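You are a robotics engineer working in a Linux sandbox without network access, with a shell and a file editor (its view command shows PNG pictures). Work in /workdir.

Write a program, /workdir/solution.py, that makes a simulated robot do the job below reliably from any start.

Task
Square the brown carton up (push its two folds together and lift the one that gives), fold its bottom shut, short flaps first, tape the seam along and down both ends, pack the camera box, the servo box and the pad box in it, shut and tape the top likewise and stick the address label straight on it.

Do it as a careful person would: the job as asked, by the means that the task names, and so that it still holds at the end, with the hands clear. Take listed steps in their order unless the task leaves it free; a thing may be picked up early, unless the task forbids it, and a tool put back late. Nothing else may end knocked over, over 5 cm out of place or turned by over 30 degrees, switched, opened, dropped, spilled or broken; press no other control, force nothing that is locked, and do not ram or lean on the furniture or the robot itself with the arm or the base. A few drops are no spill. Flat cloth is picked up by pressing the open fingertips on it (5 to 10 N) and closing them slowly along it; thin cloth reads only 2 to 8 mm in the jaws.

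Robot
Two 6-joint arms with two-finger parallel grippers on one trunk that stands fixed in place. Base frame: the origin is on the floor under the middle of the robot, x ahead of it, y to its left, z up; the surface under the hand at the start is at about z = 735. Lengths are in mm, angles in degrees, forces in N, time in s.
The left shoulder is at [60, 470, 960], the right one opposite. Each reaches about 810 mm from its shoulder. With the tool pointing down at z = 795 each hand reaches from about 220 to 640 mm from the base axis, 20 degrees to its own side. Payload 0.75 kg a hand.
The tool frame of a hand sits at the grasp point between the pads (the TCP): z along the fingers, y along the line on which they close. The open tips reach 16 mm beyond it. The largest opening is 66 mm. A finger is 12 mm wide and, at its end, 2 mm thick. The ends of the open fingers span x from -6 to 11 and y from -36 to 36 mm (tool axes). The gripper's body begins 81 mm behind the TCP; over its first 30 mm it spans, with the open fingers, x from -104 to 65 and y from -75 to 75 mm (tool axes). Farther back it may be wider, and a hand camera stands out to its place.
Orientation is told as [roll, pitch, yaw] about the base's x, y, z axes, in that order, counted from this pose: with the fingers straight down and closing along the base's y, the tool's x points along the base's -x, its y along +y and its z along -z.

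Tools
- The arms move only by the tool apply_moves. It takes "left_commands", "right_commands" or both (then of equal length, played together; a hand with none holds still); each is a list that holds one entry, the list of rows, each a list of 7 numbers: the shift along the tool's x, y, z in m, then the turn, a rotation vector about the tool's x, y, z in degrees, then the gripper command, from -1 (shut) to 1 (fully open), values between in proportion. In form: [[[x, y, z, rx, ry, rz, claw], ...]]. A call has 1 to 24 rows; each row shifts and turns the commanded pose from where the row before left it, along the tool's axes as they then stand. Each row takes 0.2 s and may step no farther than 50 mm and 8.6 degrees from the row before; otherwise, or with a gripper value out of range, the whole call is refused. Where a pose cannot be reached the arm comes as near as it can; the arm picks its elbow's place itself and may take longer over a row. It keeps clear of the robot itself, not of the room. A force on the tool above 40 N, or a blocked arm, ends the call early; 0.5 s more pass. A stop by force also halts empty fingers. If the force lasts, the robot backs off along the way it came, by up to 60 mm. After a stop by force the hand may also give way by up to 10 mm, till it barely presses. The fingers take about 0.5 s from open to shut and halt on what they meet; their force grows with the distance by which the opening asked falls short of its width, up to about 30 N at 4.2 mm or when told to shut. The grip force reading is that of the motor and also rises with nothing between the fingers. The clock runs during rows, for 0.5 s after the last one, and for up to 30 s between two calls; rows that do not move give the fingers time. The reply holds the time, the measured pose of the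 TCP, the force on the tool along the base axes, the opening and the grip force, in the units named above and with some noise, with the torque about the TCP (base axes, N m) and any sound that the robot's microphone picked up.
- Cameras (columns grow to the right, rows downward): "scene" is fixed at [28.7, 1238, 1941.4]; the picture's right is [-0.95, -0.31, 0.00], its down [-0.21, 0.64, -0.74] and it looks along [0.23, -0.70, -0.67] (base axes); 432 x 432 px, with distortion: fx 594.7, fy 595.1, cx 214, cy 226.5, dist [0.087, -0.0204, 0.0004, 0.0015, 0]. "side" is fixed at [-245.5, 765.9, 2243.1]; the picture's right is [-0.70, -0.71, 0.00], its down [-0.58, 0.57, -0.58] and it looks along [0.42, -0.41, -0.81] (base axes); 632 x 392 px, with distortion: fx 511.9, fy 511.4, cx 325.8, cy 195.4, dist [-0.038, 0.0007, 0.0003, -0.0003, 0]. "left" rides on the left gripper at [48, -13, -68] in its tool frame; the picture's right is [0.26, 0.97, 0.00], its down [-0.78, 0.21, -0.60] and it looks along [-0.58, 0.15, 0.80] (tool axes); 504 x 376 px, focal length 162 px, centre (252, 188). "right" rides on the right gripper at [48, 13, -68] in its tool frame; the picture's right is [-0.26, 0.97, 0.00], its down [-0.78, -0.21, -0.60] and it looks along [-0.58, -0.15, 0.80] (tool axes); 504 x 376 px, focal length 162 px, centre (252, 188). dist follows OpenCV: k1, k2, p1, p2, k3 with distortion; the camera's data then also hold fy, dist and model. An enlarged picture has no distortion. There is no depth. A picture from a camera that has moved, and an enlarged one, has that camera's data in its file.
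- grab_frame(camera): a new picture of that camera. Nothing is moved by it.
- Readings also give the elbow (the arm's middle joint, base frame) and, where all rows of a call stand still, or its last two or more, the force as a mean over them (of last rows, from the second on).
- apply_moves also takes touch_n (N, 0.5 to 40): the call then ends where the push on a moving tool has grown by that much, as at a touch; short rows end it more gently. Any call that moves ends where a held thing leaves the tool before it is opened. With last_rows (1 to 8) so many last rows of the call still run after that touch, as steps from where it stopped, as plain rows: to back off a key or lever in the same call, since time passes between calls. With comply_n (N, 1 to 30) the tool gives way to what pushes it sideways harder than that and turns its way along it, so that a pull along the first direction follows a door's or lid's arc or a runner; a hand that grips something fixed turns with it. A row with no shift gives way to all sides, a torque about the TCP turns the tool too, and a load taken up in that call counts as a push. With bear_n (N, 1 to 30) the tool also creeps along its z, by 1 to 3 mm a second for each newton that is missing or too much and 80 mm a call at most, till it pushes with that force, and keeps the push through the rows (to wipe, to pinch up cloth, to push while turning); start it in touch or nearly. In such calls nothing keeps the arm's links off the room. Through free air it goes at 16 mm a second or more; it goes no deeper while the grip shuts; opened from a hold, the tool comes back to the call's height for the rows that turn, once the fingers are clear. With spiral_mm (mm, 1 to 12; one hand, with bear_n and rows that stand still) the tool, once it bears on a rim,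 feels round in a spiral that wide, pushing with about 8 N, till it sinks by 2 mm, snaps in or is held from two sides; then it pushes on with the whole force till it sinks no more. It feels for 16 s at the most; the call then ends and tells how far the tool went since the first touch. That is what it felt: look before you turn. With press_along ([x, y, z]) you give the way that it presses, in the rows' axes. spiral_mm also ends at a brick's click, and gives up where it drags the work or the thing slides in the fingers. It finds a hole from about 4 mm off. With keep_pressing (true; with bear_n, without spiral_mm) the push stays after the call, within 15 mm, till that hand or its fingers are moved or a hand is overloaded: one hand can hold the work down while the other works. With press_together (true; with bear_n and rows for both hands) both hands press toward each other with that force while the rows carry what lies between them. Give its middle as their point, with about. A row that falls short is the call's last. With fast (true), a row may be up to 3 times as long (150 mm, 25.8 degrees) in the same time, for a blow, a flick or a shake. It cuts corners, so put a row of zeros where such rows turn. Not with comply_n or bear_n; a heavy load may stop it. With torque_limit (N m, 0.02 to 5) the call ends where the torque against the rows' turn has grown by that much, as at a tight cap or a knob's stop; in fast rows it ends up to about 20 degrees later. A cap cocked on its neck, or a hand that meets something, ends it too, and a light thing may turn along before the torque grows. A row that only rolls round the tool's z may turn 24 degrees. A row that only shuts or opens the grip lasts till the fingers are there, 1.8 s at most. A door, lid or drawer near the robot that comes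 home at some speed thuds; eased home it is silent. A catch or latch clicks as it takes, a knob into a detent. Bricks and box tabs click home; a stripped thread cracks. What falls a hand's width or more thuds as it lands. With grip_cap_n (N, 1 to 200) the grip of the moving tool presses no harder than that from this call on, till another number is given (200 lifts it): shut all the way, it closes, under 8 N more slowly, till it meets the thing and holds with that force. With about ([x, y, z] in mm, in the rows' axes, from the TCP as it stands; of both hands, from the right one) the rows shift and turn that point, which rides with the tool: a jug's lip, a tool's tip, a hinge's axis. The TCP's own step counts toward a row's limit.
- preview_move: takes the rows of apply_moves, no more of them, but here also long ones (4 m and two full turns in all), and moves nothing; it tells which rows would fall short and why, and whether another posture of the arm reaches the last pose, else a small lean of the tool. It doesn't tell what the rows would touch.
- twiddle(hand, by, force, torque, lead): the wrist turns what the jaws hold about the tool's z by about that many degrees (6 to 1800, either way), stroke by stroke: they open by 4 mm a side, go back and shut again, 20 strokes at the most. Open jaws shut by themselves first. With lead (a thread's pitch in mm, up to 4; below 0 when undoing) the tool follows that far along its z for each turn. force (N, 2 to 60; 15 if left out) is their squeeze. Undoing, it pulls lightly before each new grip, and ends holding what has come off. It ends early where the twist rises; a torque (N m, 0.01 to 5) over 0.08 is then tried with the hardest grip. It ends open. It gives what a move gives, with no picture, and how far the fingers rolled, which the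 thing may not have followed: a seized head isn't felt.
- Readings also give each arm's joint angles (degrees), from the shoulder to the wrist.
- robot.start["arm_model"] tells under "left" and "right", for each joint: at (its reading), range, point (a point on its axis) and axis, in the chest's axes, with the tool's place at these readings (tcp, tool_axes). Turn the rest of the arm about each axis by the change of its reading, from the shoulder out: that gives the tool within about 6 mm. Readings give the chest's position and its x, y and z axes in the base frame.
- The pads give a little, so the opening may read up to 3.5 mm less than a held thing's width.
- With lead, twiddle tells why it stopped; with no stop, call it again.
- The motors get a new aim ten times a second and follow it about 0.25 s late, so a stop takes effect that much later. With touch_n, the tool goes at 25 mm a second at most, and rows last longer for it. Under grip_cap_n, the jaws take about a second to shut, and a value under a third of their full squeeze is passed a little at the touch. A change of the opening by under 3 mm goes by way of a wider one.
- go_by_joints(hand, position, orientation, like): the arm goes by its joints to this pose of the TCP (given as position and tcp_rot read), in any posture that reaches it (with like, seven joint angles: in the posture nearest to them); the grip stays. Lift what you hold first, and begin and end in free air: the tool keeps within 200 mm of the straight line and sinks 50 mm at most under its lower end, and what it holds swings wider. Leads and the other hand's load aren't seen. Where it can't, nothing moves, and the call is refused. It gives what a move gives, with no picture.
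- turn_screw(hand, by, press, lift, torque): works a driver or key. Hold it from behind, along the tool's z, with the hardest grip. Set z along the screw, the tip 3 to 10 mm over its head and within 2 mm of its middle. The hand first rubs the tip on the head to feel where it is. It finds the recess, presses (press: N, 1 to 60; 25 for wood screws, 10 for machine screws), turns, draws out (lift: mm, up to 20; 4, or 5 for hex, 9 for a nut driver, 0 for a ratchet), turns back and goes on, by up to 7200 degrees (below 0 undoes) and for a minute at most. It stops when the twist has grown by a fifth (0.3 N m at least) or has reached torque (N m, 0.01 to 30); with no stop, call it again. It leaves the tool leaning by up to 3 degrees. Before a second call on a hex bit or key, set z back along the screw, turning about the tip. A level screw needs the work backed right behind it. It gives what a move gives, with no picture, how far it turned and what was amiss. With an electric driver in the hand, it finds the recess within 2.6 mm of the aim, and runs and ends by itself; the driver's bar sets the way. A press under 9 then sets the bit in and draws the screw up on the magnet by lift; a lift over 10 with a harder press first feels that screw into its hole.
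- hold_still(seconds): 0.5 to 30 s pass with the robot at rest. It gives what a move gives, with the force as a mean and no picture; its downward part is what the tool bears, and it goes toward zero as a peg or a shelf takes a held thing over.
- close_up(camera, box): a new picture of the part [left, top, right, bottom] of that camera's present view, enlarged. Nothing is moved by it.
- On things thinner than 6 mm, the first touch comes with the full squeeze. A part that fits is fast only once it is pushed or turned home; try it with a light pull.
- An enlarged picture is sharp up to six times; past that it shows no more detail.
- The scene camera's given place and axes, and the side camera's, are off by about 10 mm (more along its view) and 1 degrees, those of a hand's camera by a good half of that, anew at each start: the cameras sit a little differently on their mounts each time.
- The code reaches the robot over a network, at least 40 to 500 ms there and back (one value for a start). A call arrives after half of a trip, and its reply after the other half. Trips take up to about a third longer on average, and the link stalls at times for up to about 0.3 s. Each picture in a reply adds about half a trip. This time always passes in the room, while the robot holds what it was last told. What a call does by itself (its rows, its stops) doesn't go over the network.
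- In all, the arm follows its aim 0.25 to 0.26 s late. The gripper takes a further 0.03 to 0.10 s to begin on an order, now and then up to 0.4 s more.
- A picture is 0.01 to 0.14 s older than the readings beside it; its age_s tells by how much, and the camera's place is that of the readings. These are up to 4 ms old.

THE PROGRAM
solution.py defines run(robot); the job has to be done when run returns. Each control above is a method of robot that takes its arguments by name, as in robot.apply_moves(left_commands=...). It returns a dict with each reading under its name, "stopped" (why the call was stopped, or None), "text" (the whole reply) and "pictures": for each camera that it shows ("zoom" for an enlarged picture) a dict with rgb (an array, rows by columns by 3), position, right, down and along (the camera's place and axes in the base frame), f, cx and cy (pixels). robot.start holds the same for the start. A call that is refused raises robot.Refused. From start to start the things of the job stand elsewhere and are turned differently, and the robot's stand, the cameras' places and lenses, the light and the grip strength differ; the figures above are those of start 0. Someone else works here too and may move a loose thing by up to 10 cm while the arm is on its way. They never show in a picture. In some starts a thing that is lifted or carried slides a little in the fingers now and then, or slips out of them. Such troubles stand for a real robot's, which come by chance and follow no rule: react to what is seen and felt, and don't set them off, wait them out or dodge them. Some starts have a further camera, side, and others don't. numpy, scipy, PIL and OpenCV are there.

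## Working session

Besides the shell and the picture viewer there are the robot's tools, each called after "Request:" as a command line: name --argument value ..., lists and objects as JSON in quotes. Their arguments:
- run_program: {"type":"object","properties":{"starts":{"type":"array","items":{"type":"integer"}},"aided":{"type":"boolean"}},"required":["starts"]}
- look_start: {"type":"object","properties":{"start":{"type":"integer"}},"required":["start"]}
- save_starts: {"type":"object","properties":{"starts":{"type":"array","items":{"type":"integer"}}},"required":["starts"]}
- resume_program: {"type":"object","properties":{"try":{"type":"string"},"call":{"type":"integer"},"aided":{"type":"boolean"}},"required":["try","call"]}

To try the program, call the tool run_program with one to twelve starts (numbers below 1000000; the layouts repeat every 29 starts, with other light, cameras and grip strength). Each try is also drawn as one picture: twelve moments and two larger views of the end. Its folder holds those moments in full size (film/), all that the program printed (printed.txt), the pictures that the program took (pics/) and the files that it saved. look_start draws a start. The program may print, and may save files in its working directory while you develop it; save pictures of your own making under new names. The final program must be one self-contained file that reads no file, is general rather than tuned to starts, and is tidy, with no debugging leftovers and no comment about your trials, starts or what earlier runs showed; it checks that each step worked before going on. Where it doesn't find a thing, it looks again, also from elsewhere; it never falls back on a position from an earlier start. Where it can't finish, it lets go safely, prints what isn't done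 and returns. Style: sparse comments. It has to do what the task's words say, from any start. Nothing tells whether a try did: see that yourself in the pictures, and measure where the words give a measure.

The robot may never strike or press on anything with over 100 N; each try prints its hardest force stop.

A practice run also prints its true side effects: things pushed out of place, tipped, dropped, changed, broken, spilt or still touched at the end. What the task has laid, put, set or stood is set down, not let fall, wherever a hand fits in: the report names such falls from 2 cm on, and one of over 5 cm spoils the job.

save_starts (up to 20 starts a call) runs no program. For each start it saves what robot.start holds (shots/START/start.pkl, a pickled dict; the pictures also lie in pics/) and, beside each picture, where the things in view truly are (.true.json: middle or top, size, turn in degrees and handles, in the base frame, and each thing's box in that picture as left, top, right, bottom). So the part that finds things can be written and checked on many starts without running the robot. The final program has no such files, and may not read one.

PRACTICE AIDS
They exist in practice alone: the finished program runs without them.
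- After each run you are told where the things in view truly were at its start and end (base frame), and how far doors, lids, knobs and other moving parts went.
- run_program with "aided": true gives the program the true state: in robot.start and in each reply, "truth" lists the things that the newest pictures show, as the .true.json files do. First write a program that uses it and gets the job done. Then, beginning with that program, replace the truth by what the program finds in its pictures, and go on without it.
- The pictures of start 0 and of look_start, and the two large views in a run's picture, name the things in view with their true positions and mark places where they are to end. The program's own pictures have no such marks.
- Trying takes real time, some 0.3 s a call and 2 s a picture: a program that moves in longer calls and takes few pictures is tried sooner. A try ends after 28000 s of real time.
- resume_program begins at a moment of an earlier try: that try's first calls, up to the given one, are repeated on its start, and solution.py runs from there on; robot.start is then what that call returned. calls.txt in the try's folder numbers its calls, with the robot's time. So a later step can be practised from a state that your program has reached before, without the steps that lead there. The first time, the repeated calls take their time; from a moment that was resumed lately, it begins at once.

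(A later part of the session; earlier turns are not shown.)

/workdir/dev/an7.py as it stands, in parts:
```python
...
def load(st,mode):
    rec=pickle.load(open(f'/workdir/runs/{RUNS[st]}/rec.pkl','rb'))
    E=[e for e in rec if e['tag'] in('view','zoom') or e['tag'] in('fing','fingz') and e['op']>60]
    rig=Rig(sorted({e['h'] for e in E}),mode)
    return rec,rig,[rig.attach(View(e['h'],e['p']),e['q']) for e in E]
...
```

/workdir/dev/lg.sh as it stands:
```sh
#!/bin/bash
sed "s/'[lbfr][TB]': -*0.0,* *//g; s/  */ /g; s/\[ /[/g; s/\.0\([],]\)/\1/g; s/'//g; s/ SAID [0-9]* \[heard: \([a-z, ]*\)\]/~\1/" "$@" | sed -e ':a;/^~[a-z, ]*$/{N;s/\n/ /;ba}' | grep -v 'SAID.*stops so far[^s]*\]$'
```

```bash
cd /workdir; cat dev/an7.py dev/e5.py dev/maps.py dev/draw.py dev/lay.py dev/dry.py; python3 dev/lay.py; cat shots/0/pics/000_scene.true.json | python3 -c "
import json,sys
d=json.load(sys.stdin)
for t in (d if isinstance(d,list) else d.get('things',d)): print(t)"
```

```text
exec(open('/workdir/dev/kin.py').read()); exec(open('/workdir/dev/eye.py').read())
import sys
np.set_printoptions(precision=2)
def levers(h, q):
    p, R, ax, pt = chain(h, q)
    G = np.zeros(6)
    for c, n in ((pt[2], 2), (pt[3], 3), (p - 100 * R[:, 2] - 10 * R[:, 0], 6)):
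        G[:n] += (ax[:n] * np.cross(c - pt[:n], -EZ)).sum(1) / 1000
    return G
def terms(h,q,mode):
    G=levers(h,q); I=np.eye(6); c=[(I[j],(.8,.6,.5,3,1.5,3)[j]) for j in range(6)]
    if 'g' in mode: c+=[(I[1]*G[1],.6),(I[2]*G[2],.6),(I[3]*G[3],2),(I[4]*G[4],2)]
    if 'k' in mode: c+=[(I[j]*q[j]/100,1) for j in range(6)]
    if 's' in mode: c+=[(I[j]*f(q[j]),.5) for j in range(6) for f in (sin,cos)]
    if 'b' in mode: c+=[(I[j]*np.tanh(G[j]/.005),.3) for j in (3,4)]
    return np.array([a for a,b in c]).T, np.array([b for a,b in c])
class Rig:
    def __init__(s,cams,mode):
        s.mode=mode; s.at={}; sp=[]
        for c in cams:
            a=np.r_[5,5,5,.6,.6,.6,terms('left',np.zeros(6),mode)[1]] if c in SIDE else A(12,12,12,1,1,1)
            s.at[c]=slice(len(sp),len(sp)+len(a)); sp+=list(a)
        s.spread=np.array(sp); s.values=np.zeros(len(sp))
    def tool(s,h,q): return chain(h,q+terms(h,q,s.mode)[0]@s.values[s.at[h]][6:])
    def attach(s,v,q):
        if v.camera in SIDE:
            v.q=q; p,R=fk(v.camera,q); v.mount=R.T@(v.C-p),R.T@v.R; v.terms=terms(v.camera,q,s.mode)[0]
        def place():
            x=s.values[s.at[v.camera]]
            if v.camera in SIDE:
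                p,R,ax,pt=v.ch=chain(v.camera,v.q+v.terms@x[6:]); C,Q=p+R@(v.mount[0]+x[:3]),R@rv(x[3:6])@v.mount[1]
            else: C,Q=v.told[0]+x[:3],rv(x[3:6])@v.told[1]
            v.C,v.R=C+v.slack[:3],rv(v.slack[3:])@Q
        v.place=place; return v
    def jacobian(s,v):
        J=np.zeros((6,len(s.values))); B=J[:,s.at[v.camera]]
        if v.camera in SIDE:
            p,R,ax,pt=v.ch; B[:3,:3]=B[3:,3:6]=R; B[:,6:]=np.r_[np.radians(np.cross(ax,v.C-pt)).T,ax.T]@v.terms
        else: B[:]=np.eye(6)
        return J
RUNS={0:'061_start0',5:'061_start5',2:'062_start2',4:'062_start4'}
TRUE={0:(361,96,-94.4),5:(352,107,-62),2:(371,203,-53),4:(535,175,-90)}
def load(st,mode):
    rec=pickle.load(open(f'/workdir/runs/{RUNS[st]}/rec.pkl','rb'))
    E=[e for e in rec if e['tag'] in('view','zoom') or e['tag'] in('fing','fingz') and e['op']>60]
    rig=Rig(sorted({e['h'] for e in E}),mode)
    return rec,rig,[rig.attach(View(e['h'],e['p']),e['q']) for e in E]
if __name__=='__main__':
  for st in RUNS:
    for mode in sys.argv[1:]:
        rec,rig,views=load(st,mode); t=time.time()
        x,sd=adjust(views,lying,[*TRUE[st],2],A(20,20,5,.01),(brown,blue),(40,25,12,6,3,2),rig)
        print(st,mode,'%.1fs'%(time.time()-t),x-[*TRUE[st],2],'slack',np.sqrt(np.mean([v.slack**2 for v in views if v.camera in SIDE],0)),'miss %.2f'%np.median(np.abs(np.concatenate([v.miss for v in views]))),sum(len(v.miss) for v in views))
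        for h in SIDE:
            z=[]
            for e in rec:
                if e['tag']=='touch' and e['h']==h:
                    p,R=rig.tool(h,e['q'])[:2]; z.append((p+16*R[:,2])[2]-6*abs(R[2,0])-abs(R[2,1])-TABLE)
            print('    ',h[0],rig.values[rig.at[h]],'touch',np.array(z))
L, R_ = 'left', 'right'
sin = lambda a: np.sin(np.radians(a)); cos = lambda a: np.cos(np.radians(a))
def az(a): return A(cos(a), sin(a), 0)
class Job(Bot):
    def park(s, h): s.jump(h, A(300, 500 * SIDE[h], 1000), rpy(0, 0, 0))
    def keep(s, h, tag, r, k):
        s.rec.append(dict(h=h, tag=tag, q=s.fine(h) if h in SIDE else None, op=s.opening(h) if h in SIDE else None, p=r['pictures'][k], truth=r.get('truth')))
    def collect(s):
        s.rec = []; rng = np.random.default_rng(1)
        for h in SIDE: s.park(h)
        T = {}
        fixed = [k for k in s.r.start['pictures'] if k not in SIDE]
        for k in fixed:
            r = s.r.grab_frame(camera=k); s.keep(k, 'wide', r, k); T.update({t['name']: t for t in r['truth']})
        for t in s.r.start['truth']: T.setdefault(t['name'], t)
        c = T['brown carton']; e = az(c['yaw']); M = A(*c['centre'][:2], TABLE) + 75 * e
        for k in fixed:
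            p = s.r.start['pictures'][k]; d = M - p['position']; z = d @ p['along']; H, W = p['rgb'].shape[:2]
            u, v = p['cx'] + p['f'] * (d @ p['right']) / z, p['cy'] + p['f'] * (d @ p['down']) / z; m = 260 * p['f'] / z
            s.keep(k, 'zoom', s.r.close_up(camera=k, box=[int(max(0, u - m)), int(max(0, v - m)), int(min(W, u + m)), int(min(H, v + m))]), 'zoom')
        for h in SIDE:
            n = 0
            while n < 16:
                P = A(rng.uniform(280, 520), M[1] + SIDE[h] * rng.uniform(-120, 380), rng.uniform(860, 1030))
                z = unit(M - P + rng.normal(0, 50, 3) * A(1, 1, 0)); R = aim(z, x=az(rng.uniform(0, 360))); q = ik(h, P, R)
                if z[2] > -.35 or margin(q) < 8 or np.linalg.norm(fk(h, q)[0] - P) > 1 or abs(q[4]) < 12 or q[2] < 25 or (P - 200 * z)[0] > 540: continue
                if rng.random() < .3 and q[4] < 70:
                    q = q * A(1, 1, 1, 1, -1, 1); q[[3, 5]] = q[[3, 5]] % 360 - 180
                    if margin(q) < 8: continue
                try: s.jump(h, P, R, like=q)
                except (s.r.Refused, Stop) as x: log('refused', x); continue
                n += 1; s.keep(h, 'view', s.r.grab_frame(camera=h), h)
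            s.jump(h, A(400, 200 * SIDE[h], 880), aim(A(-.3, 0, -.9), x=-EX))
            for g in (66, 33, 0):
                s.jaws(**{h: g}); s.keep(h, 'fing', s.r.grab_frame(camera=h), h)
                s.keep(h, 'fingz', s.r.close_up(camera=h, box=[150, 112, 354, 264]), 'zoom')
            others = [A(*t['centre'][:2]) for k, t in T.items() if 'carton' not in k]
            n = 0
            for _ in range(3000):
                P = A(rng.uniform(360, 600), rng.uniform(-150, 520) * SIDE[h], TABLE); d = P - M
                if abs(d @ e) < 215 and abs(d @ np.cross(EZ, e)) < 160 or min(np.linalg.norm(P[:2] - o) for o in others) < 90 or abs(P[1]) > 430: continue
                g = T.get('red tape gun', {'centre': [480, -200, 0]})
                if abs(P[1] - g['centre'][1]) < 100: continue
                lean = rng.choice([0, 25]); R = aim(az(rng.uniform(0, 360)) * sin(lean) - EZ * cos(lean), x=az(rng.uniform(0, 360))); q = ik(h, P, R)
                P = P - R @ A(0, 0, 16) + EZ * 6 * abs(R[2, 0])
                if margin(q) < 8 or q[2] < 25 or np.linalg.norm(fk(h, q)[0] - P + R @ A(0, 0, 16)) > 40: continue
                try:
                    s.jump(h, P + 130 * EZ, R); s.go({h: (P + 25 * EZ, R)})
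                    for z in range(18, -25, -3):
                        s.go({h: (P + z * EZ, R)}, speed=20)
                        if s.pose(h)[0][2] - s.arm[h].goal[0][2] > 3.2: break
                    s.rec.append(dict(h=h, tag='touch', q=s.fine(h), F=s.force(h)))
                    s.go({h: (P + 130 * EZ, R)})
                except (s.r.Refused, Stop) as x: log('refused', x); break
                n += 1
                if n == 3: break
            s.jaws(**{h: 66}); s.park(h)
        pickle.dump(s.rec, open('rec.pkl', 'wb')); s.rec = None
exec(open('/workdir/dev/kin.py').read()); exec(open('/workdir/dev/eye.py').read())
import sys,json,glob
def startviews(n):
    s=pickle.load(open(f'/workdir/shots/{n}/start.pkl','rb')); out=[]
    for k,p in s['pictures'].items():
        p=dict(p)
        if 'dist' in p:
            K=np.array([[p['f'],0,p['cx']-.5],[0,p['fy'],p['cy']-.5],[0,0,1]]); K2=K.copy(); K2[1,1]=p['f']; p['rgb']=cv2.undistort(p['rgb'],K,np.array(p['dist']),None,K2)
        out.append(View(k,p))
    return out
if __name__=='__main__':
  for n in map(int,sys.argv[1:]):
    V=[v for v in startviews(n) if v.camera not in SIDE]
    X,Y=np.meshgrid(np.arange(900,150,-2.),np.arange(700,-650,-2.),indexing='ij'); P=np.stack([X,Y,0*X+TABLE],-1)
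    C=np.array([v.sample(v.project(P)[0]) for v in V]); sc=blue(C)*3+brown(C)*2+np.minimum(C.sum(-1)/800,.9)
    im=np.take_along_axis(C,sc.argmax(0)[None,...,None],0)[0].astype('u1').copy()
    px=lambda p:(int((700-p[1])/2),int((900-p[0])/2))
    for x in range(200,900,100): cv2.line(im,px((x,700)),px((x,-650)),(90,90,90),1); cv2.putText(im,str(x),px((x,700)),0,.4,(255,255,0))
    for y in range(-600,700,100): cv2.line(im,px((900,y)),px((150,y)),(90,90,90),1); cv2.putText(im,str(y),px((160,y)),0,.4,(255,255,0))
    e=az(-34); w=np.cross(EZ,e); cv2.polylines(im,[np.array([px(A(415,10,0)+a*113*e+b*78*w) for a,b in((1,1),(1,-1),(-1,-1),(-1,1))])],True,(0,255,0),1)
    Image.fromarray(im).save(f'/tmp/map{n}.png')
def overlay(v, parts, colours, name, reach=3, k=2):
    im = cv2.resize(np.clip(v.rgb, 0, 255).astype('u1'), None, fx=k, fy=k, interpolation=cv2.INTER_CUBIC)
    i, uv, n, z = v.outline(parts)
    if len(i):
        off, ok = v.edges(uv, n, reach * v.f / z, *colours)
        for p, o in zip(uv, ok): cv2.circle(im, tuple((((p + .5) * k - .5) * 16).astype(int).tolist()), 24, (0, 255, 0) if o else (255, 0, 255), -1, cv2.LINE_AA, 4)
    Image.fromarray(im).save(name)
import json,glob,sys
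for n in range(19):
    T={}
    for f in glob.glob(f'/workdir/shots/{n}/pics/*.true.json'):
        for t in json.load(open(f))['things']: T[t['name']]=t
    print(n,'side' if glob.glob(f'/workdir/shots/{n}/pics/*side.png') else '    ',' '.join(f"{k.split()[-2 if 'box' in k and k!='box file' else -1][:5]}({t['centre'][0]:.0f},{t['centre'][1]:.0f},{t['yaw']:.0f})" for k,t in sorted(T.items()) if 'yaw' in t and 'centre' in t))
import sys, os, pickle, numpy as np
os.makedirs('/tmp/dry', exist_ok=True); src = open('/workdir/solution.py').read(); os.chdir('/tmp/dry')
if os.path.exists('log.txt'): os.remove('log.txt')
G = {}; exec(src, G)
start = pickle.load(open('/workdir/shots/%s/start.pkl' % (sys.argv[1] if len(sys.argv) > 1 else 0), 'rb'))
jobs = []
init = G['Job'].__init__
def wrapped(s, r): jobs.append(s); init(s, r)
G['Job'].__init__ = wrapped
class Mock:
    class Refused(Exception): pass
    def __init__(s): s.start = start; s.t = 0
    def __getattr__(s, k):
        def call(**kw):
            j = jobs[0]; out = dict(start); out['stopped'] = None; out['text'] = ''
            s.t += .6 + .2 * max([len(v[0]) for a, v in kw.items() if a.endswith('_commands')] + [0]) + kw.get('seconds', 0) + 2 * (k == 'go_by_joints'); out['time_s'] = s.t
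            for h, a in j.arm.items():
                p, R = G['fk'](h, a.q); out[h + '_position'] = p; out[h + '_tcp_rot'] = G['to_rpy'](R); out[h + '_joint angles'] = np.insert(a.q, 2, 0)
            out['pictures'] = {**start['pictures'], 'zoom': start['pictures']['scene']}
            return out
        return call
if 'inhand' in G['Job'].__dict__: G['Job'].inhand = lambda s, n: None
G['run'](Mock())
t = open('log.txt').read()
print('\n'.join(l[:170] for l in t.split('\n') if 'posture' in l or '=====' in l) if 'Traceback' not in t else t[t.index('Traceback') - 300:])
0 side label(498,-450,-100) twine(435,520,-90) carto(361,96,-94) camer(613,236,89) pad(439,391,6) gun(433,-275,-5) servo(523,282,-104)
1 side label(415,-287,-89) carto(412,195,-110) camer(352,493,26) pad(489,375,-33) gun(511,-131,5) servo(380,396,8)
2 side label(504,-429,-64) twine(435,570,-90) carto(371,203,-53) camer(435,428,-157) pad(576,361,-3) gun(476,-205,7) servo(564,275,-160)
3 side label(378,-461,-71) twine(485,520,-90) carto(396,57,-76) camer(627,90,59) pad(458,318,67) gun(482,-271,4) servo(348,297,-35)
4 side label(503,-335,-90) carto(535,175,-90) camer(738,374,-7) pad(556,370,-69) gun(544,-186,2) servo(447,454,118)
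5 side label(333,-451,-81) carto(352,107,-62) camer(372,333,22) pad(570,131,144) servo(490,302,-31)
6 side label(503,-335,-90) twine(535,620,-90) carto(535,175,-90) camer(591,466,-102) pad(717,330,27) servo(380,458,71)
7 side label(406,-410,-87) twine(435,570,-90) camer(538,330,-72) pad(445,320,-60) gun(507,-238,8) servo(336,359,40)
8 side label(492,-415,-77) twine(535,570,-90) carto(458,158,-71) camer(631,278,85) pad(737,291,-172) servo(480,388,170)
9 side label(452,-326,-78) twine(535,670,-90) carto(501,212,-89) camer(471,402,-40) pad(687,331,162) gun(523,-133,-10) servo(471,516,-68)
10 side label(403,-335,-90) camer(453,480,-126) pad(397,343,92) gun(444,-186,2) servo(336,438,123)
11 side label(492,-417,-114) carto(435,125,-90) camer(476,319,70) pad(614,319,-126) gun(425,-206,8) servo(337,421,-161)
12 side label(453,-420,-101) twine(385,570,-90) carto(326,100,-69) camer(515,306,-172) pad(298,437,-41) servo(312,285,100)
13 side label(453,-435,-90) twine(485,520,-90) carto(485,75,-90) camer(547,278,95) pad(653,244,-167) servo(350,390,113)
14 side label(403,-385,-90) twine(435,570,-90) carto(435,125,-90) camer(457,302,87) pad(605,208,-146) gun(444,-236,2) servo(319,398,-22)
15 side label(392,-458,-81) carto(442,54,-91) camer(585,235,91) pad(496,361,129) servo(364,265,50)
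16 side label(397,-483,-88) twine(435,470,-90) camer(433,341,-151) leafl(691,29,-89) pad(475,235,114) servo(288,236,-103)
17 side label(453,-485,-90) camer(476,330,91) pad(542,334,94) servo(335,312,173)
18 side label(407,-371,-110) twine(435,620,-90) carto(366,144,-91) camer(472,407,83) pad(557,158,-107) gun(514,-201,5) servo(302,359,93)
{'name': 'brown carton', 'centre': [361.0, 96.0, 737.0], 'size': [220.0, 101.0, 4.0], 'yaw': -94.0, 'tilt': 0, 'foot_top_z': [735.0, 738.0], 'box': [192, 251, 248, 290]}
{'name': 'camera box', 'centre': [613.0, 236.0, 752.0], 'size': [90.0, 52.0, 34.0], 'yaw': 89.0, 'tilt': 0, 'foot_top_z': [735.0, 769.0], 'box': [105, 251, 139, 286]}
{'name': 'brown carton inside', 'top': [317.0, 99.0, 813.0], 'size': [208.0, 138.0], 'yaw': -94.0}
{'name': 'servo box', 'centre': [523.0, 282.0, 755.0], 'size': [75.0, 45.0, 40.0], 'yaw': -104.0, 'tilt': 0, 'foot_top_z': [735.0, 775.0], 'box': [129, 270, 162, 304]}
{'name': 'pad box', 'centre': [439.0, 391.0, 751.0], 'size': [65.0, 42.0, 32.0], 'yaw': 6.0, 'tilt': 0, 'foot_top_z': [735.0, 767.0], 'box': [145, 314, 175, 340]}
{'name': 'address label', 'centre': [498.0, -450.0, 810.0], 'size': [76.0, 100.0, 0.0], 'yaw': -100.0, 'tilt': 0, 'foot_top_z': [809.0, 811.0], 'box': [217, 117, 252, 135]}
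{'name': 'ball of twine', 'centre': [435.0, 520.0, 770.0], 'size': [73.0, 73.0, 70.0], 'yaw': -90.0, 'tilt': 0, 'foot_top_z': [735.0, 805.0], 'box': [123, 345, 158, 385]}
{'name': 'brown carton back bottom flap', 'centre': [261.0, -47.0, 746.0], 'handles': [[229.0, -80.0, 746.0]], 'moves': 'turns', 'axis': [-0.08, -1.0, 0.0], 'pivot': [299.0, -50.0, 746.0], 'now': 0.0, 'shut_open': [90.0, 0.0], 'box': [248, 222, 286, 257]}
{'name': 'brown carton back wall', 'centre': [350.0, -54.0, 746.0], 'moves': 'turns', 'axis': [-1.0, 0.08, 0.0], 'pivot': [341.0, -163.0, 744.0], 'now': 178.0, 'shut_open': [90.0, 0.0], 'box': [213, 199, 262, 251]}
{'name': 'brown carton left wall', 'centre': [364.0, 131.0, 743.0], 'moves': 'turns', 'axis': [-1.0, 0.08, 0.0], 'pivot': [358.0, 56.0, 744.0], 'now': 2.0, 'shut_open': [90.0, 0.0], 'box': [194, 241, 246, 288]}
{'name': 'brown carton left top flap', 'centre': [449.0, 124.0, 743.0], 'handles': [[479.0, 122.0, 743.0]], 'moves': 'turns', 'axis': [0.08, 1.0, -0.03], 'pivot': [411.0, 127.0, 743.0], 'now': 0.0, 'shut_open': [90.0, 0.0], 'box': [169, 235, 215, 277]}
{'name': 'brown carton back top flap', 'centre': [438.0, -61.0, 746.0], 'handles': [[468.0, -63.0, 746.0]], 'moves': 'turns', 'axis': [0.08, 1.0, 0.0], 'pivot': [400.0, -58.0, 746.0], 'now': 0.0, 'shut_open': [90.0, 0.0], 'box': [190, 193, 239, 241]}
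{'name': 'brown carton front bottom flap', 'centre': [273.0, 103.0, 737.0], 'handles': [[246.0, 141.0, 737.0]], 'moves': 'turns', 'axis': [0.08, 1.0, 0.0], 'pivot': [311.0, 100.0, 737.0], 'now': 0.0, 'shut_open': [90.0, 0.0], 'box': [228, 245, 280, 297]}
{'name': 'brown carton left bottom flap', 'centre': [279.0, 137.0, 743.0], 'handles': [[248.0, 116.0, 744.0]], 'moves': 'turns', 'axis': [-0.08, -1.0, 0.03], 'pivot': [318.0, 134.0, 743.0], 'now': 0.0, 'shut_open': [90.0, 0.0], 'box': [227, 251, 271, 295]}
{'name': 'brown carton front top flap', 'centre': [450.0, 89.0, 737.0], 'handles': [[480.0, 86.0, 737.0]], 'moves': 'turns', 'axis': [-0.08, -1.0, 0.0], 'pivot': [412.0, 92.0, 737.0], 'now': 0.0, 'shut_open': [90.0, 0.0], 'box': [168, 234, 213, 278]}
{'name': 'red tape gun', 'centre': [433.0, -275.0, 764.0], 'size': [307.0, 125.0, 58.0], 'yaw': -5.0, 'tilt': 0, 'foot_top_z': [735.0, 793.0], 'handles': [[338.0, -284.0, 764.0]], 'box': [201, 143, 285, 183]}
```

View /workdir/start0/pics/000_side.png

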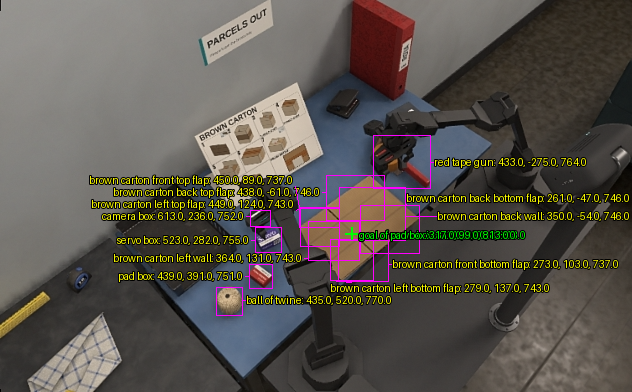

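```bash
cd /workdir; cat dev/mont.py; python3 dev/maps.py 1 2 3 4 5 6 8 9 12 13 16 18; python3 dev/mont.py 3 620 /tmp/map{1,2,3,4,5,6,8,9,12,13,16,18}.png
```

```text
import sys, glob, os
from PIL import Image, ImageDraw
def mont(files, out='/tmp/m.png', cols=3, w=None):
    files=[f for f in files if os.path.exists(f)]
    if not files: Image.new('RGB',(8,8)).save(out); return
    ims=[Image.open(f).convert('RGB') for f in files]
    if w: ims=[i.resize((w,int(i.height*w/i.width)),Image.LANCZOS) for i in ims]
    W=max(i.width for i in ims)
    rows=[ims[k:k+cols] for k in range(0,len(ims),cols)]
    Hs=[max(i.height for i in r) for r in rows]
    M=Image.new('RGB',(W*min(cols,len(ims)),sum(Hs)))
    for k,i in enumerate(ims):
        x,y=(k%cols)*W,sum(Hs[:k//cols])
        M.paste(i,(x,y)); ImageDraw.Draw(M).text((x+3,y+3),'/'.join(files[k].split('/')[-2:]).replace('.png','')[-28:],fill=(255,255,0))
    M.save(out)
if __name__=='__main__':
    a=sys.argv[1:]
    mont(a[2:],cols=int(a[0]),w=int(a[1]) or None)
```

View /tmp/m.png

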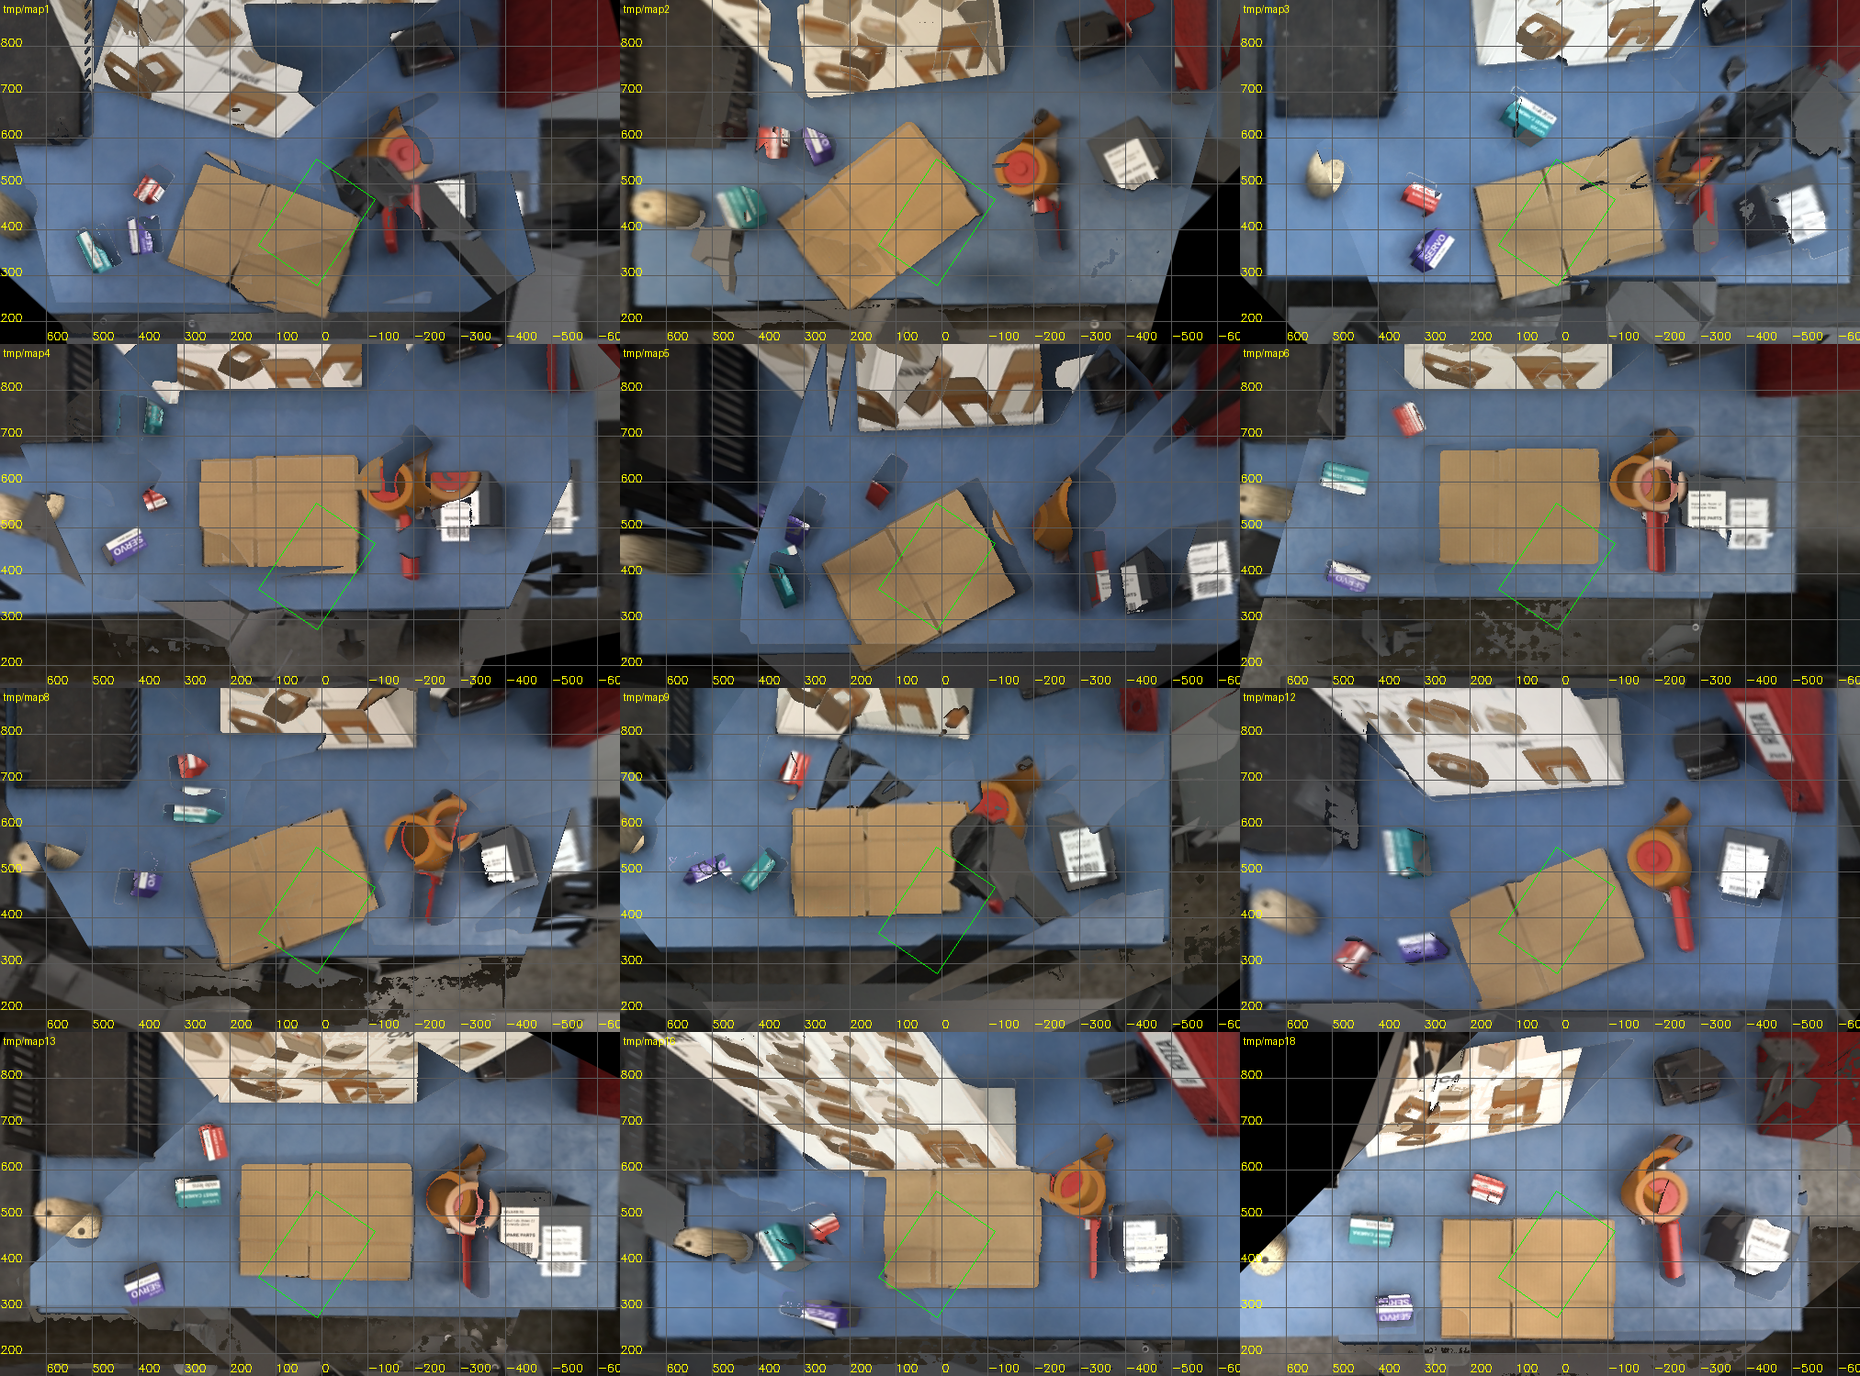

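```bash
cd /workdir; ls runs | tr '\n' ' '; for r in 027 032 035 045 046 047 049 052 053 054 058; do echo "== $r"; dev/lg.sh runs/$r*/log.txt | grep -E "truth|inhand|=====" | grep -v "done" | cut -c1-110; done 2>/dev/null | head -150; python3 - <<'E'
import pickle,numpy as np
for n in range(19):
    s=pickle.load(open(f'/workdir/shots/{n}/start.pkl','rb'))
    print(n,{k:(np.round(p['position']).astype(int).tolist(),p['rgb'].shape[:2],round(p['f'])) for k,p in s['pictures'].items() if k in('scene','side')})
E
```

```text
002_start0 003_start0 004_start0 005_start0 006_start0 007_start0 007_start4 007_start5 008_start0 009_start0 010_start0 011_start4 012_start0 013_start0 014_start0 015_start0 016_start0 017_start0 018_start0 019_start0 020_start0 021_start0 022_start0 023_start0 024_start0 025_start0 026_start0 027_start0 028_start0 029_start0 030_start0 031_start0 032_start0 033_start0 034_start0 035_start0 036_start0 037_start0 038_start0 039_start0 040_start0 041_start0 042_start0 043_start0 044_start0 045_start0 046_start0 047_start0 048_start0 049_start0 050_start0 051_start0 052_start0 053_start0 054_start0 055_start0 056_start0 057_start0 058_start0 059_start0 061_start0 061_start2 061_start4 061_start5 062_start2 062_start4 == 027
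===== square call 0
 truth sq0 ([362, 108, 737], -94, 0) {rw: 133.4, bw: 46.6, fB: 0.1, fT: 0.1, lw: 133.4, }
 truth sq1 ([363, 116, 737], -94, 0) {rw: 89.1, lw: 89.1, bw: 90.9, }
===== tumble call 13
 truth t0 ([363, 116, 737], -94, 0) {rw: 89.1, lw: 89.1, bw: 90.9, }
 truth t1 ([370, 112, 737], -95, 0) {rw: 90.5, lw: 90.5, bw: 89.5, fB: 0.1, fT: 0.1}
 truth t2 ([342, 35, 905], -96, 90) {lw: 91.7, rw: 91.7, bw: 88.3, fB: 0.1}
 truth t3 ([344, 36, 863], -97, 90) {lw: 91.5, rw: 91.4, bw: 88.6, bT: 0.7, fB: 0.1}
 truth t4 ([341, 34, 861], -96, 90) {lw: 90.9, rw: 90.9, fB: 0.1, bw: 89.1}
== 032
===== shorts call 26
 truth h0 ([342, 33, 861], -96, 90) {lw: 91.6, rw: 91.6, fB: 0.1, bw: 88.4}
 truth h1 ([339, 34, 861], -96, 90) {rB: 75.7, lB: 83.6, lw: 90.6, rw: 90.6, fB: 0.1, bw: 89.4, bT: -1.9}
 truth h2 ([338, 34, 861], -96, 90) {lB: 124.1, rB: 101.9, lw: 90.2, rw: 90.2, bw: 89.8, fB: 0.1, bT: -2.0}
 truth h3 ([339, 34, 861], -96, 90) {lB: 143.9, rB: 128, lw: 90.2, rw: 90.2, bw: 89.8, fB: 0.1, bT: -1.3}
 truth h4 ([339, 34, 861], -96, 90) {lB: 143, rB: 143.2, lw: 90.2, rw: 90.2, bw: 89.8, fB: 0.1, bT: -1.1}
 truth h5 ([340, 36, 861], -96, 90) {lB: 85.9, rB: 86.1, fB: 0.1, lw: 89.4, rw: 89.4, bw: 90.6, bT: -0.6}
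===== turn call 41
 truth y0 ([340, 36, 861], -96, 90) {lB: 85.9, rB: 86.1, fB: 0.1, lw: 89.4, rw: 89.4, bw: 90.6, bT: -0.6}
 truth y1 ([343, 37, 862], -96, 90) {bB: -0.1, lB: 85.9, bw: 90.8, lw: 89.2, rB: 86, fB: 0.1, bT: 0.1, rw: 89.
 truth y2 ([382, -71, 861], -32, 90) {bB: -1.4, lB: 85.9, fB: 0.1, bw: 92.6, lw: 87.4, rB: 86, rw: 87.4, bT: 0
===== longs call 52
 truth l0 ([382, -71, 861], -32, 90) {bB: -1.4, lB: 85.9, fB: 0.1, bw: 92.6, rB: 86, lw: 87.4, rw: 87.4, bT: 0
 truth l10 ([384, -68, 861], -34, 90) {bB: 12.8, fB: 15.8, bw: 91.9, lB: 86.3, rB: 86, lw: 88.1, rw: 88.1, bT:
 truth l11 ([382, -70, 861], -36, 90) {bB: 27.2, fB: 42.1, lB: 87.5, rB: 86.2, bw: 91.3, lw: 88.7, rw: 88.7, f
 truth l12 ([382, -70, 861], -36, 90) {bB: 63.1, fB: 61.5, lB: 88.4, rB: 88.4, bw: 91.1, lw: 88.9, rw: 88.9, b
 truth l13 ([382, -70, 861], -36, 90) {fB: 82.3, bB: 90.3, lB: 90, rB: 90, bw: 91.4, lw: 88.6, rw: 88.6, bT: 0
 truth l2 ([381, -71, 861], -36, 90) {fB: 48.4, bB: 52.1, lB: 88.3, bw: 91.8, rB: 88.4, lw: 88.2, rw: 88.2, bT
== 035
===== take_gun call 67
 truth g0 ([383, -70, 861], -35, 90) {lB: 87.8, bB: 52.1, fT: 1.4, lw: 88.7, bw: 91.3, fB: 47.9, rB: 88.0}
 truth g1 ([383, -70, 861], -35, 90) {lB: 87.8, bB: 52.1, lw: 88.7, bw: 91.3, fB: 47.9, rB: 88, bT: -0.1, }
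inhand [-0. 5.1 0. ] [34.3 -16.6 -0.4] [-93.8 16.7 -8.4] 94
 truth g2 ([383, -70, 861], -35, 90) {lB: 87.8, bB: 52.1, lw: 88.7, bw: 91.3, fB: 47.9, rB: 88, bT: -0.1, }
===== hold call 77
 truth k0 ([383, -70, 861], -35, 90) {lB: 87.8, bB: 52.1, lw: 88.7, bw: 91.3, fB: 47.9, rB: 88, bT: -0.1, }
 truth k1 ([383, -70, 861], -35, 90) {lB: 89.4, fB: 84, bB: 86.5, lw: 88.7, bw: 91.3, rB: 89.5, rw: 88.7, fT: 
===== tape call 82
 truth p0 ([383, -70, 861], -35, 90) {lB: 89.5, fB: 84.9, bB: 87.2, lw: 88.7, bw: 91.3, rB: 89.6, rw: 88.7, fT
inhand [-0. 5.1 0. ] [34.6 -16.8 -0.1] [-92.8 17.4 -8.3] 89
 truth p1 ([383, -70, 861], -35, 90) {lB: 89.5, fB: 85.8, bB: 88.1, lw: 88.7, bw: 91.3, rB: 89.6, rw: 88.7, }
 truth p2 ([383, -70, 861], -35, 90) {lB: 89.6, fB: 86.6, bB: 88.7, lw: 88.7, bw: 91.3, rB: 89.6, rw: 88.7, }
 truth p3 ([383, -70, 861], -35, 90) {lB: 89.6, fB: 86.9, bB: 89.1, lw: 88.7, bw: 91.3, rB: 89.7, rw: 88.7, bT
 truth p4 ([356, -49, 861], -35, 90) {fB: 87.4, bB: 89.5, lB: 89.7, rB: 89.7, bw: 90.4, lw: 89.6, rw: 89.6, bT
 truth p5 ([356, -49, 861], -35, 90) {fB: 87.4, bB: 89.5, lB: 89.7, rB: 89.7, bw: 90.4, lw: 89.6, rw: 89.6, bT
 truth p6 ([356, -49, 861], -35, 90) {fB: 87.4, bB: 89.5, lB: 89.7, rB: 89.7, bw: 90.4, lw: 89.6, rw: 89.6, bT
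inhand [-0. 5.7 0. ] [31.6 -24.6 -0.4] [-87.1 37.7 -8.7] 90
== 045
===== tape6b call 115
 truth q3 ([383, -69, 861], -35, 90) {bB: 90.3, bw: 91.3, rB: 90, fB: 90.3, lB: 90, rw: 88.7, lw: 88.7, bT: 0.
 truth p5 ([383, -69, 861], -35, 90) {lB: 90, bw: 91.3, lw: 88.7, fB: 90.2, bB: 90.3, bT: 0.4, rB: 90, }
 truth p6 ([383, -69, 861], -35, 90) {lB: 90, bw: 91.3, lw: 88.7, fB: 90.2, bB: 90.3, bT: 0.4, rB: 90, }
== 046
===== put_gun call 137
 truth u0 ([383, -69, 861], -35, 90) {rB: 90, bB: 90.3, fB: 90.2, rw: 88.7, bw: 91.3, lB: 90, lw: 88.7, bT: 0.
inhand [-0. 2.2 0. ] [38. -16.2 -2.2] twist -1.1 90
 truth u1 ([383, -69, 861], -35, 90) {fT: 1, fB: 90.2, rw: 88.7, rB: 90, bw: 91.3, bB: 90.3, lB: 90.0}
===== flip call 148
 truth f0 ([383, -69, 861], -35, 90) {fT: 1, fB: 90.2, rw: 88.7, rB: 90, bw: 91.3, bB: 90.3, lB: 90.0}
 truth f1 ([383, -70, 861], -35, 90) {bw: 91.3, bB: 90.3, fB: 90.2, fT: 0.4, bT: 0.2, lB: 90, rB: 90, lw: 88.7
 truth f2 ([363, -54, 926], -37, 96) {bw: 91.3, bB: 90.3, fB: 90.2, fT: 0.2, bT: 0.1, lB: 90, rB: 90, lw: 88.7
== 047
===== flip call 148
 truth f0 ([383, -69, 861], -35, 90) {fT: 1, fB: 90.2, rw: 88.7, rB: 90, bw: 91.3, bB: 90.3, lB: 90.0}
 truth f1 ([383, -69, 861], -35, 90) {bw: 91.3, bB: 90.3, fB: 90.2, fT: 0.7, bT: 0.4, lB: 90, rB: 90, lw: 88.7
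 truth f2 ([364, -54, 928], -34, 93) {bw: 91.3, bB: 90.3, fB: 90.2, fT: 0.7, bT: 0.2, lB: 90, rB: 90, lw: 88.7
 truth f3 ([367, -57, 918], -10, 90) {bw: 91.3, bB: 90.2, fB: 90.2, fT: 0.7, bT: 0.2, lB: 89.9, rB: 89.9, lw: 
 truth f4 ([362, -52, 923], 147, 92) {bw: 91.3, bT: 0.2, fB: 90.2, fT: 0.7, bB: 90.2, lB: 89.9, rB: 89.9, lw: 
 truth f5 ([364, -55, 815], 148, 93) {bw: 91.3, bT: 0.2, fT: 0.7, fB: 90.2, bB: 90.2, lB: 89.9, rB: 89.9, lw: 
 truth f6 ([365, -55, 791], 146, 91) {bw: 91.3, bT: 0.2, fT: 0.7, fB: 90.2, bB: 90.2, lB: 89.9, rB: 89.9, lw: 
 truth f7 ([365, -55, 787], 146, 90) {fT: 0.7, bT: 0.2, bw: 91.3, fB: 90.2, bB: 90.2, lw: 88.7, rw: 88.7, lB: 
== 049
===== spread((90,90)) call 167
 truth o0 ([366, -56, 787], 147, 90) {fT: 0.7, bw: 91.3, fB: 90.2, bB: 90.2, lw: 88.7, rw: 88.7, rB: 89.9}
 truth o0 ([366, -56, 787], 147, 90) {fT: -0.3, bw: 91.3, bB: 90.2, lw: 88.7, fB: 90.2, rw: 88.7, lB: 89.9}
 truth o10 ([363, -60, 787], 148, 90) {bT: -20.1, fT: -20.4, bw: 91.3, bB: 90.1, fB: 90.2, lw: 88.7, rw: 88.7,
 truth o11 ([363, -60, 787], 148, 90) {bT: -40.8, fT: -38.6, bw: 91.3, bB: 90.1, fB: 90.2, lw: 88.7, rw: 88.7,
 truth o12 ([363, -60, 787], 148, 90) {bT: -61.5, fT: -55.3, bw: 91.3, bB: 90.1, fB: 90.2, lw: 88.7, rw: 88.7,
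 truth o13 ([364, -59, 787], 148, 90) {fT: -84.6, bT: -82.1, bw: 91.3, fB: 90.2, bB: 90.1, lw: 88.7, rw: 88.7,
 truth o2 ([365, -58, 787], 148, 90) {bT: -48.1, fT: -49.3, bw: 91.3, lw: 88.7, rw: 88.7, fB: 90.1, bB: 90.1, 
== 052
===== longs2 call 267
 truth l0 ([360, -65, 787], 146, 90) {rT: 85.6, lT: 83.7, rw: 88.7, fT: -48.5, lw: 88.7, bT: -44.9, bw: 91.3, 
 truth l1 ([360, -65, 787], 146, 90) {bT: -44.9, fT: -48.5, bw: 91.3, rT: 85.6, lT: 83.7, bB: 90, fB: 90, rw: 
 truth l10 ([361, -65, 787], 147, 90) {bT: -21.9, fT: -22.3, bw: 91.3, rT: 85.5, lT: 83.7, bB: 90, fB: 90, rw:
 truth l11 ([365, -62, 787], 147, 90) {bT: 4, fT: -2.8, bw: 91.3, rT: 85.5, lT: 83.6, bB: 90, rw: 88.7, fB: 90
 truth l12 ([365, -62, 787], 147, 90) {bT: 19.9, fT: 15.8, bw: 91.3, rT: 85.5, lT: 83.7, bB: 90, rw: 88.7, fB:
 truth l13 ([366, -60, 787], 147, 90) {fT: 38.3, bT: 46, rT: 87.1, lT: 86.3, bw: 90.6, bB: 90, rw: 89.4, fB: 9
 truth l14 ([366, -60, 787], 146, 90) {fT: 61.3, bT: 71.2, rT: 88.7, lT: 88.3, bw: 90.6, bB: 90, fB: 90, rw: 8
 truth l15 ([366, -60, 787], 146, 90) {fT: 82, bT: 89, rT: 89.6, lT: 89.6, bw: 90.6, bB: 90, fB: 90, rw: 89.4,
 truth l2 ([366, -60, 787], 146, 90) {bT: 52, fT: 46.4, rT: 87.5, bw: 90.6, lT: 87.1, rw: 89.4, bB: 90, lw: 89
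== 053
===== take_gun(839.3) call 289
 truth g0 ([366, -59, 787], 147, 90) {bT: 52.1, rT: 87.5, lw: 89.4, fB: 90, lB: 89.7, fT: 45.9, lT: 87.1, rw: 
 truth g1 ([366, -59, 787], 147, 90) {bT: 52.1, rT: 87.5, lT: 87.1, rw: 89.4, bw: 90.6, fT: 45.9, lw: 89.4, bB
inhand [-0. 1. 0.] [39.1 -16.3 -2. ] twist -0.2 90
 truth g2 ([366, -59, 787], 147, 90) {bT: 52.1, rT: 87.5, lT: 87.1, rw: 89.4, bw: 90.6, fT: 45.9, lw: 89.4, bB
===== hold call 299
 truth k0 ([366, -59, 787], 147, 90) {bT: 52.1, rT: 87.5, lT: 87.1, rw: 89.4, bw: 90.6, fT: 45.9, lw: 89.4, rB
 truth k1 ([366, -59, 787], 147, 90) {rT: 88.8, fT: 70, bT: 73.6, rw: 89.4, bw: 90.6, lT: 88.6, rB: 89.7, fB: 
===== tape5 call 304
 truth q0 ([366, -59, 787], 147, 90) {rT: 90, fT: 90.3, bT: 90.3, rw: 89.4, bw: 90.6, rB: 89.7, lT: 90, fB: 90
 truth p0 ([366, -59, 787], 147, 90) {rT: 90, fT: 90.3, bT: 90.3, rw: 89.4, bw: 90.6, lT: 90, fB: 90, bB: 90, 
inhand [-0. 1.4 0. ] [39.3 -15. -1.9] twist -0.1 90
 truth q0 ([366, -59, 787], 147, 90) {rT: 90, fT: 90.3, bT: 90.3, rw: 89.4, bw: 90.6, rB: 89.7, lT: 90, fB: 90
 truth q0 ([366, -59, 787], 147, 90) {rT: 90, fT: 90.3, bT: 90.3, rw: 89.4, bw: 90.6, lT: 90, fB: 90, bB: 90.1
 truth p1 ([366, -59, 787], 147, 90) {rT: 90, fT: 90.3, bT: 90.3, rw: 89.4, bw: 90.6, lT: 90, fB: 90.1, bB: 90
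 truth p2 ([366, -59, 787], 147, 90) {rT: 91.6, fT: 90.4, bT: 90.4, rw: 89.4, bw: 90.6, lT: 91.6, fB: 90.1, bB
 truth q0 ([366, -59, 787], 147, 90) {rT: 91.6, fT: 90.4, bT: 90.4, rw: 89.4, bw: 90.6, rB: 89.8, lT: 91.6, fB
===== tape6 call 327
 truth q1 ([366, -59, 787], 147, 90) {rT: 91.5, bT: 90.4, fT: 90.4, rw: 89.4, bw: 90.6, lT: 91.3, bB: 90.1, fB
 truth q2 ([366, -59, 787], 147, 90) {rT: 90.4, bT: 90.3, fT: 90.3, rw: 89.4, bw: 90.6, lT: 90.3, bB: 90, fB: 
 truth p3 ([366, -59, 787], 147, 90) {rT: 90.4, bT: 90.3, fT: 90.3, rw: 89.4, bw: 90.6, lT: 90.2, rB: 89.7, bB
===== tape6b call 337
 truth q3 ([364, -59, 787], 146, 90) {bT: 90.3, lT: 90, fT: 90.3, rT: 90, bw: 90.6, lw: 89.4, lB: 89.7, bB: 90
 truth p5 ([367, -39, 787], 147, 90) {rT: 90, fT: 90.3, bT: 90.3, bw: 90.6, rw: 89.4, lT: 90, bB: 90, fB: 90, 
 truth p6 ([367, -39, 787], 147, 90) {rT: 90, fT: 90.3, bT: 90.3, bw: 90.6, rw: 89.4, lT: 90, rB: 89.7, bB: 90
== 054
===== hold call 299
 truth k0 ([366, -59, 787], 147, 90) {bT: 52.1, rT: 87.5, lT: 87.1, rw: 89.4, bw: 90.6, fT: 45.9, rB: 89.7, lB
 truth k1 ([366, -59, 787], 146, 90) {rT: 88.7, fT: 69.7, bT: 71.1, rw: 89.4, lT: 88.6, bw: 90.6, lB: 89.7}
===== tape5 call 304
 truth q0 ([366, -59, 787], 146, 90) {rT: 90, fT: 90.3, bT: 90.3, rw: 89.4, bw: 90.6, lT: 90, lB: 89.7, lw: 89
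 truth p0 ([366, -59, 787], 146, 90) {rT: 90, fT: 90.3, bT: 90.3, rw: 89.4, bw: 90.6, lT: 90.1, lB: 89.7, lw: 
inhand [-0. 6. 0.] [40.4 -15.4 0.9] twist -0.4 94
 truth q0 ([366, -59, 787], 146, 90) {rT: 90.2, fT: 90.3, bT: 90.4, rw: 89.4, bw: 90.6, lT: 90.3, lB: 89.7, lw
 truth q0 ([366, -59, 787], 146, 90) {rT: 90.3, fT: 90.3, bT: 90.3, rw: 89.5, bw: 90.5, lT: 90.3, lB: 89.8, lw
 truth p1 ([366, -59, 787], 146, 90) {rT: 90.3, fT: 90.3, bT: 90.3, rw: 89.5, bw: 90.5, lT: 90.3, lB: 89.8, lw
 truth p2 ([366, -59, 787], 146, 90) {rT: 92.3, fT: 90.5, bT: 90.5, rw: 89.5, bw: 90.5, lT: 92.3, lB: 89.8, lw
 truth q0 ([366, -59, 787], 146, 90) {rT: 92.3, fT: 90.5, bT: 90.5, rw: 89.5, bw: 90.5, lT: 92.3, lB: 89.8, lw
===== tape6 call 327
 truth q1 ([366, -59, 787], 146, 90) {rT: 92.2, bT: 90.5, fT: 90.5, rw: 89.5, bw: 90.5, lT: 92.1, lw: 89.5, lB
 truth q2 ([366, -59, 787], 146, 90) {bT: 90.4, bw: 90.5, rT: 90.9, lT: 90.8, fT: 90.4, rw: 89.5, lw: 89.5, rB
 truth p3 ([366, -59, 787], 146, 90) {bT: 90.4, bw: 90.5, rT: 90.9, lT: 90.8, fT: 90.4, rw: 89.5, rB: 89.7, lB
===== tape6b call 337
 truth q3 ([366, -59, 787], 146, 90) {bT: 90.4, lT: 90.8, bw: 90.5, fT: 90.3, rT: 90.9, lw: 89.5, lB: 89.7, rB
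 truth p5 ([365, -59, 787], 146, 90) {rT: 90.8, rw: 89.6, bT: 90.4, fT: 90.3, bw: 90.4, lT: 90.5, bB: 90, lw: 
 truth p6 ([365, -59, 787], 146, 90) {rT: 90.8, rw: 89.6, bT: 90.4, fT: 90.3, bw: 90.4, lT: 90.5, rB: 89.7, lw
===== put_gun call 357
 truth u0 ([365, -59, 787], 146, 90) {lT: 90.5, fT: 90.3, bT: 90.4, lw: 89.6, rT: 90.8, bw: 90.4, lB: 89.7, rw
inhand [-0. 6.2 0. ] [45.6 -15.4 1.3] twist -1.8 90
 truth u1 ([365, -59, 787], 146, 90) {fT: 90.3, lT: 90.5, lw: 89.6, bT: 90.4, bw: 90.4, rT: 90.8, rw: 89.6}
== 058
===== tape6b call 337
 truth q3 ([366, -59, 787], 146, 90) {bT: 90.4, lT: 91, bw: 90.5, fT: 90.3, rT: 91.1, lw: 89.5, lB: 89.7, rB: 
 truth p5 ([365, -59, 787], 146, 90) {rT: 91, rw: 89.6, bT: 90.4, fT: 90.3, bw: 90.4, lT: 90.7, lw: 89.6, lB: 
 truth p6 ([365, -59, 787], 146, 90) {rT: 91, rw: 89.6, bT: 90.4, fT: 90.3, bw: 90.4, lT: 90.7, rB: 89.7, lw: 
===== put_gun call 359
 truth u0 ([365, -59, 787], 146, 90) {lT: 90.7, fT: 90.3, bT: 90.4, lw: 89.6, rT: 91, bw: 90.4, lB: 89.7, rw: 
0 {'scene': ([29, 1238, 1941], (432, 432), 595), 'side': ([-246, 766, 2243], (392, 632), 512)}
1 {'scene': ([-392, -414, 1719], (432, 432), 558), 'side': ([290, 786, 1492], (392, 632), 424)}
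2 {'scene': ([-103, 390, 1619], (432, 432), 471), 'side': ([154, -844, 1880], (392, 632), 512)}
3 {'scene': ([82, 856, 1651], (432, 432), 595), 'side': ([-331, 737, 2114], (392, 632), 512)}
4 {'scene': ([300, 691, 1524], (432, 432), 475), 'side': ([108, -763, 1763], (392, 632), 512)}
5 {'scene': ([-191, 458, 1364], (432, 432), 452), 'side': ([127, -792, 1364], (392, 632), 459)}
6 {'scene': ([343, -601, 1509], (432, 432), 474), 'side': ([662, 669, 1588], (392, 632), 402)}
7 {'scene': ([-192, 756, 2236], (432, 432), 595), 'side': ([298, -544, 1630], (392, 632), 364)}
8 {'scene': ([184, -907, 1741], (432, 432), 595), 'side': ([56, 832, 1716], (392, 632), 512)}
9 {'scene': ([-148, 911, 1649], (432, 432), 595), 'side': ([-465, -660, 2060], (392, 632), 512)}
10 {'scene': ([642, -551, 1526], (432, 432), 447), 'side': ([-98, -1017, 2048], (392, 632), 512)}
11 {'scene': ([53, 962, 1668], (432, 432), 595), 'side': ([760, -941, 1721], (392, 632), 512)}
12 {'scene': ([231, -646, 1583], (432, 432), 396), 'side': ([-293, -993, 2118], (392, 632), 512)}
13 {'scene': ([261, -599, 1612], (432, 432), 483), 'side': ([868, 440, 1612], (392, 632), 505)}
14 {'scene': ([52, 659, 1920], (432, 432), 595), 'side': ([673, -466, 1638], (392, 632), 398)}
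15 {'scene': ([-174, 357, 1458], (432, 432), 409), 'side': ([147, -1418, 1812], (392, 632), 512)}
16 {'scene': ([339, -730, 1536], (432, 432), 443), 'side': ([-153, -1149, 2052], (392, 632), 512)}
17 {'scene': ([833, -556, 1584], (432, 432), 437), 'side': ([158, -602, 1583], (392, 632), 426)}
18 {'scene': ([-64, 420, 1586], (432, 432), 465), 'side': ([782, 459, 1585], (392, 632), 412)}
```

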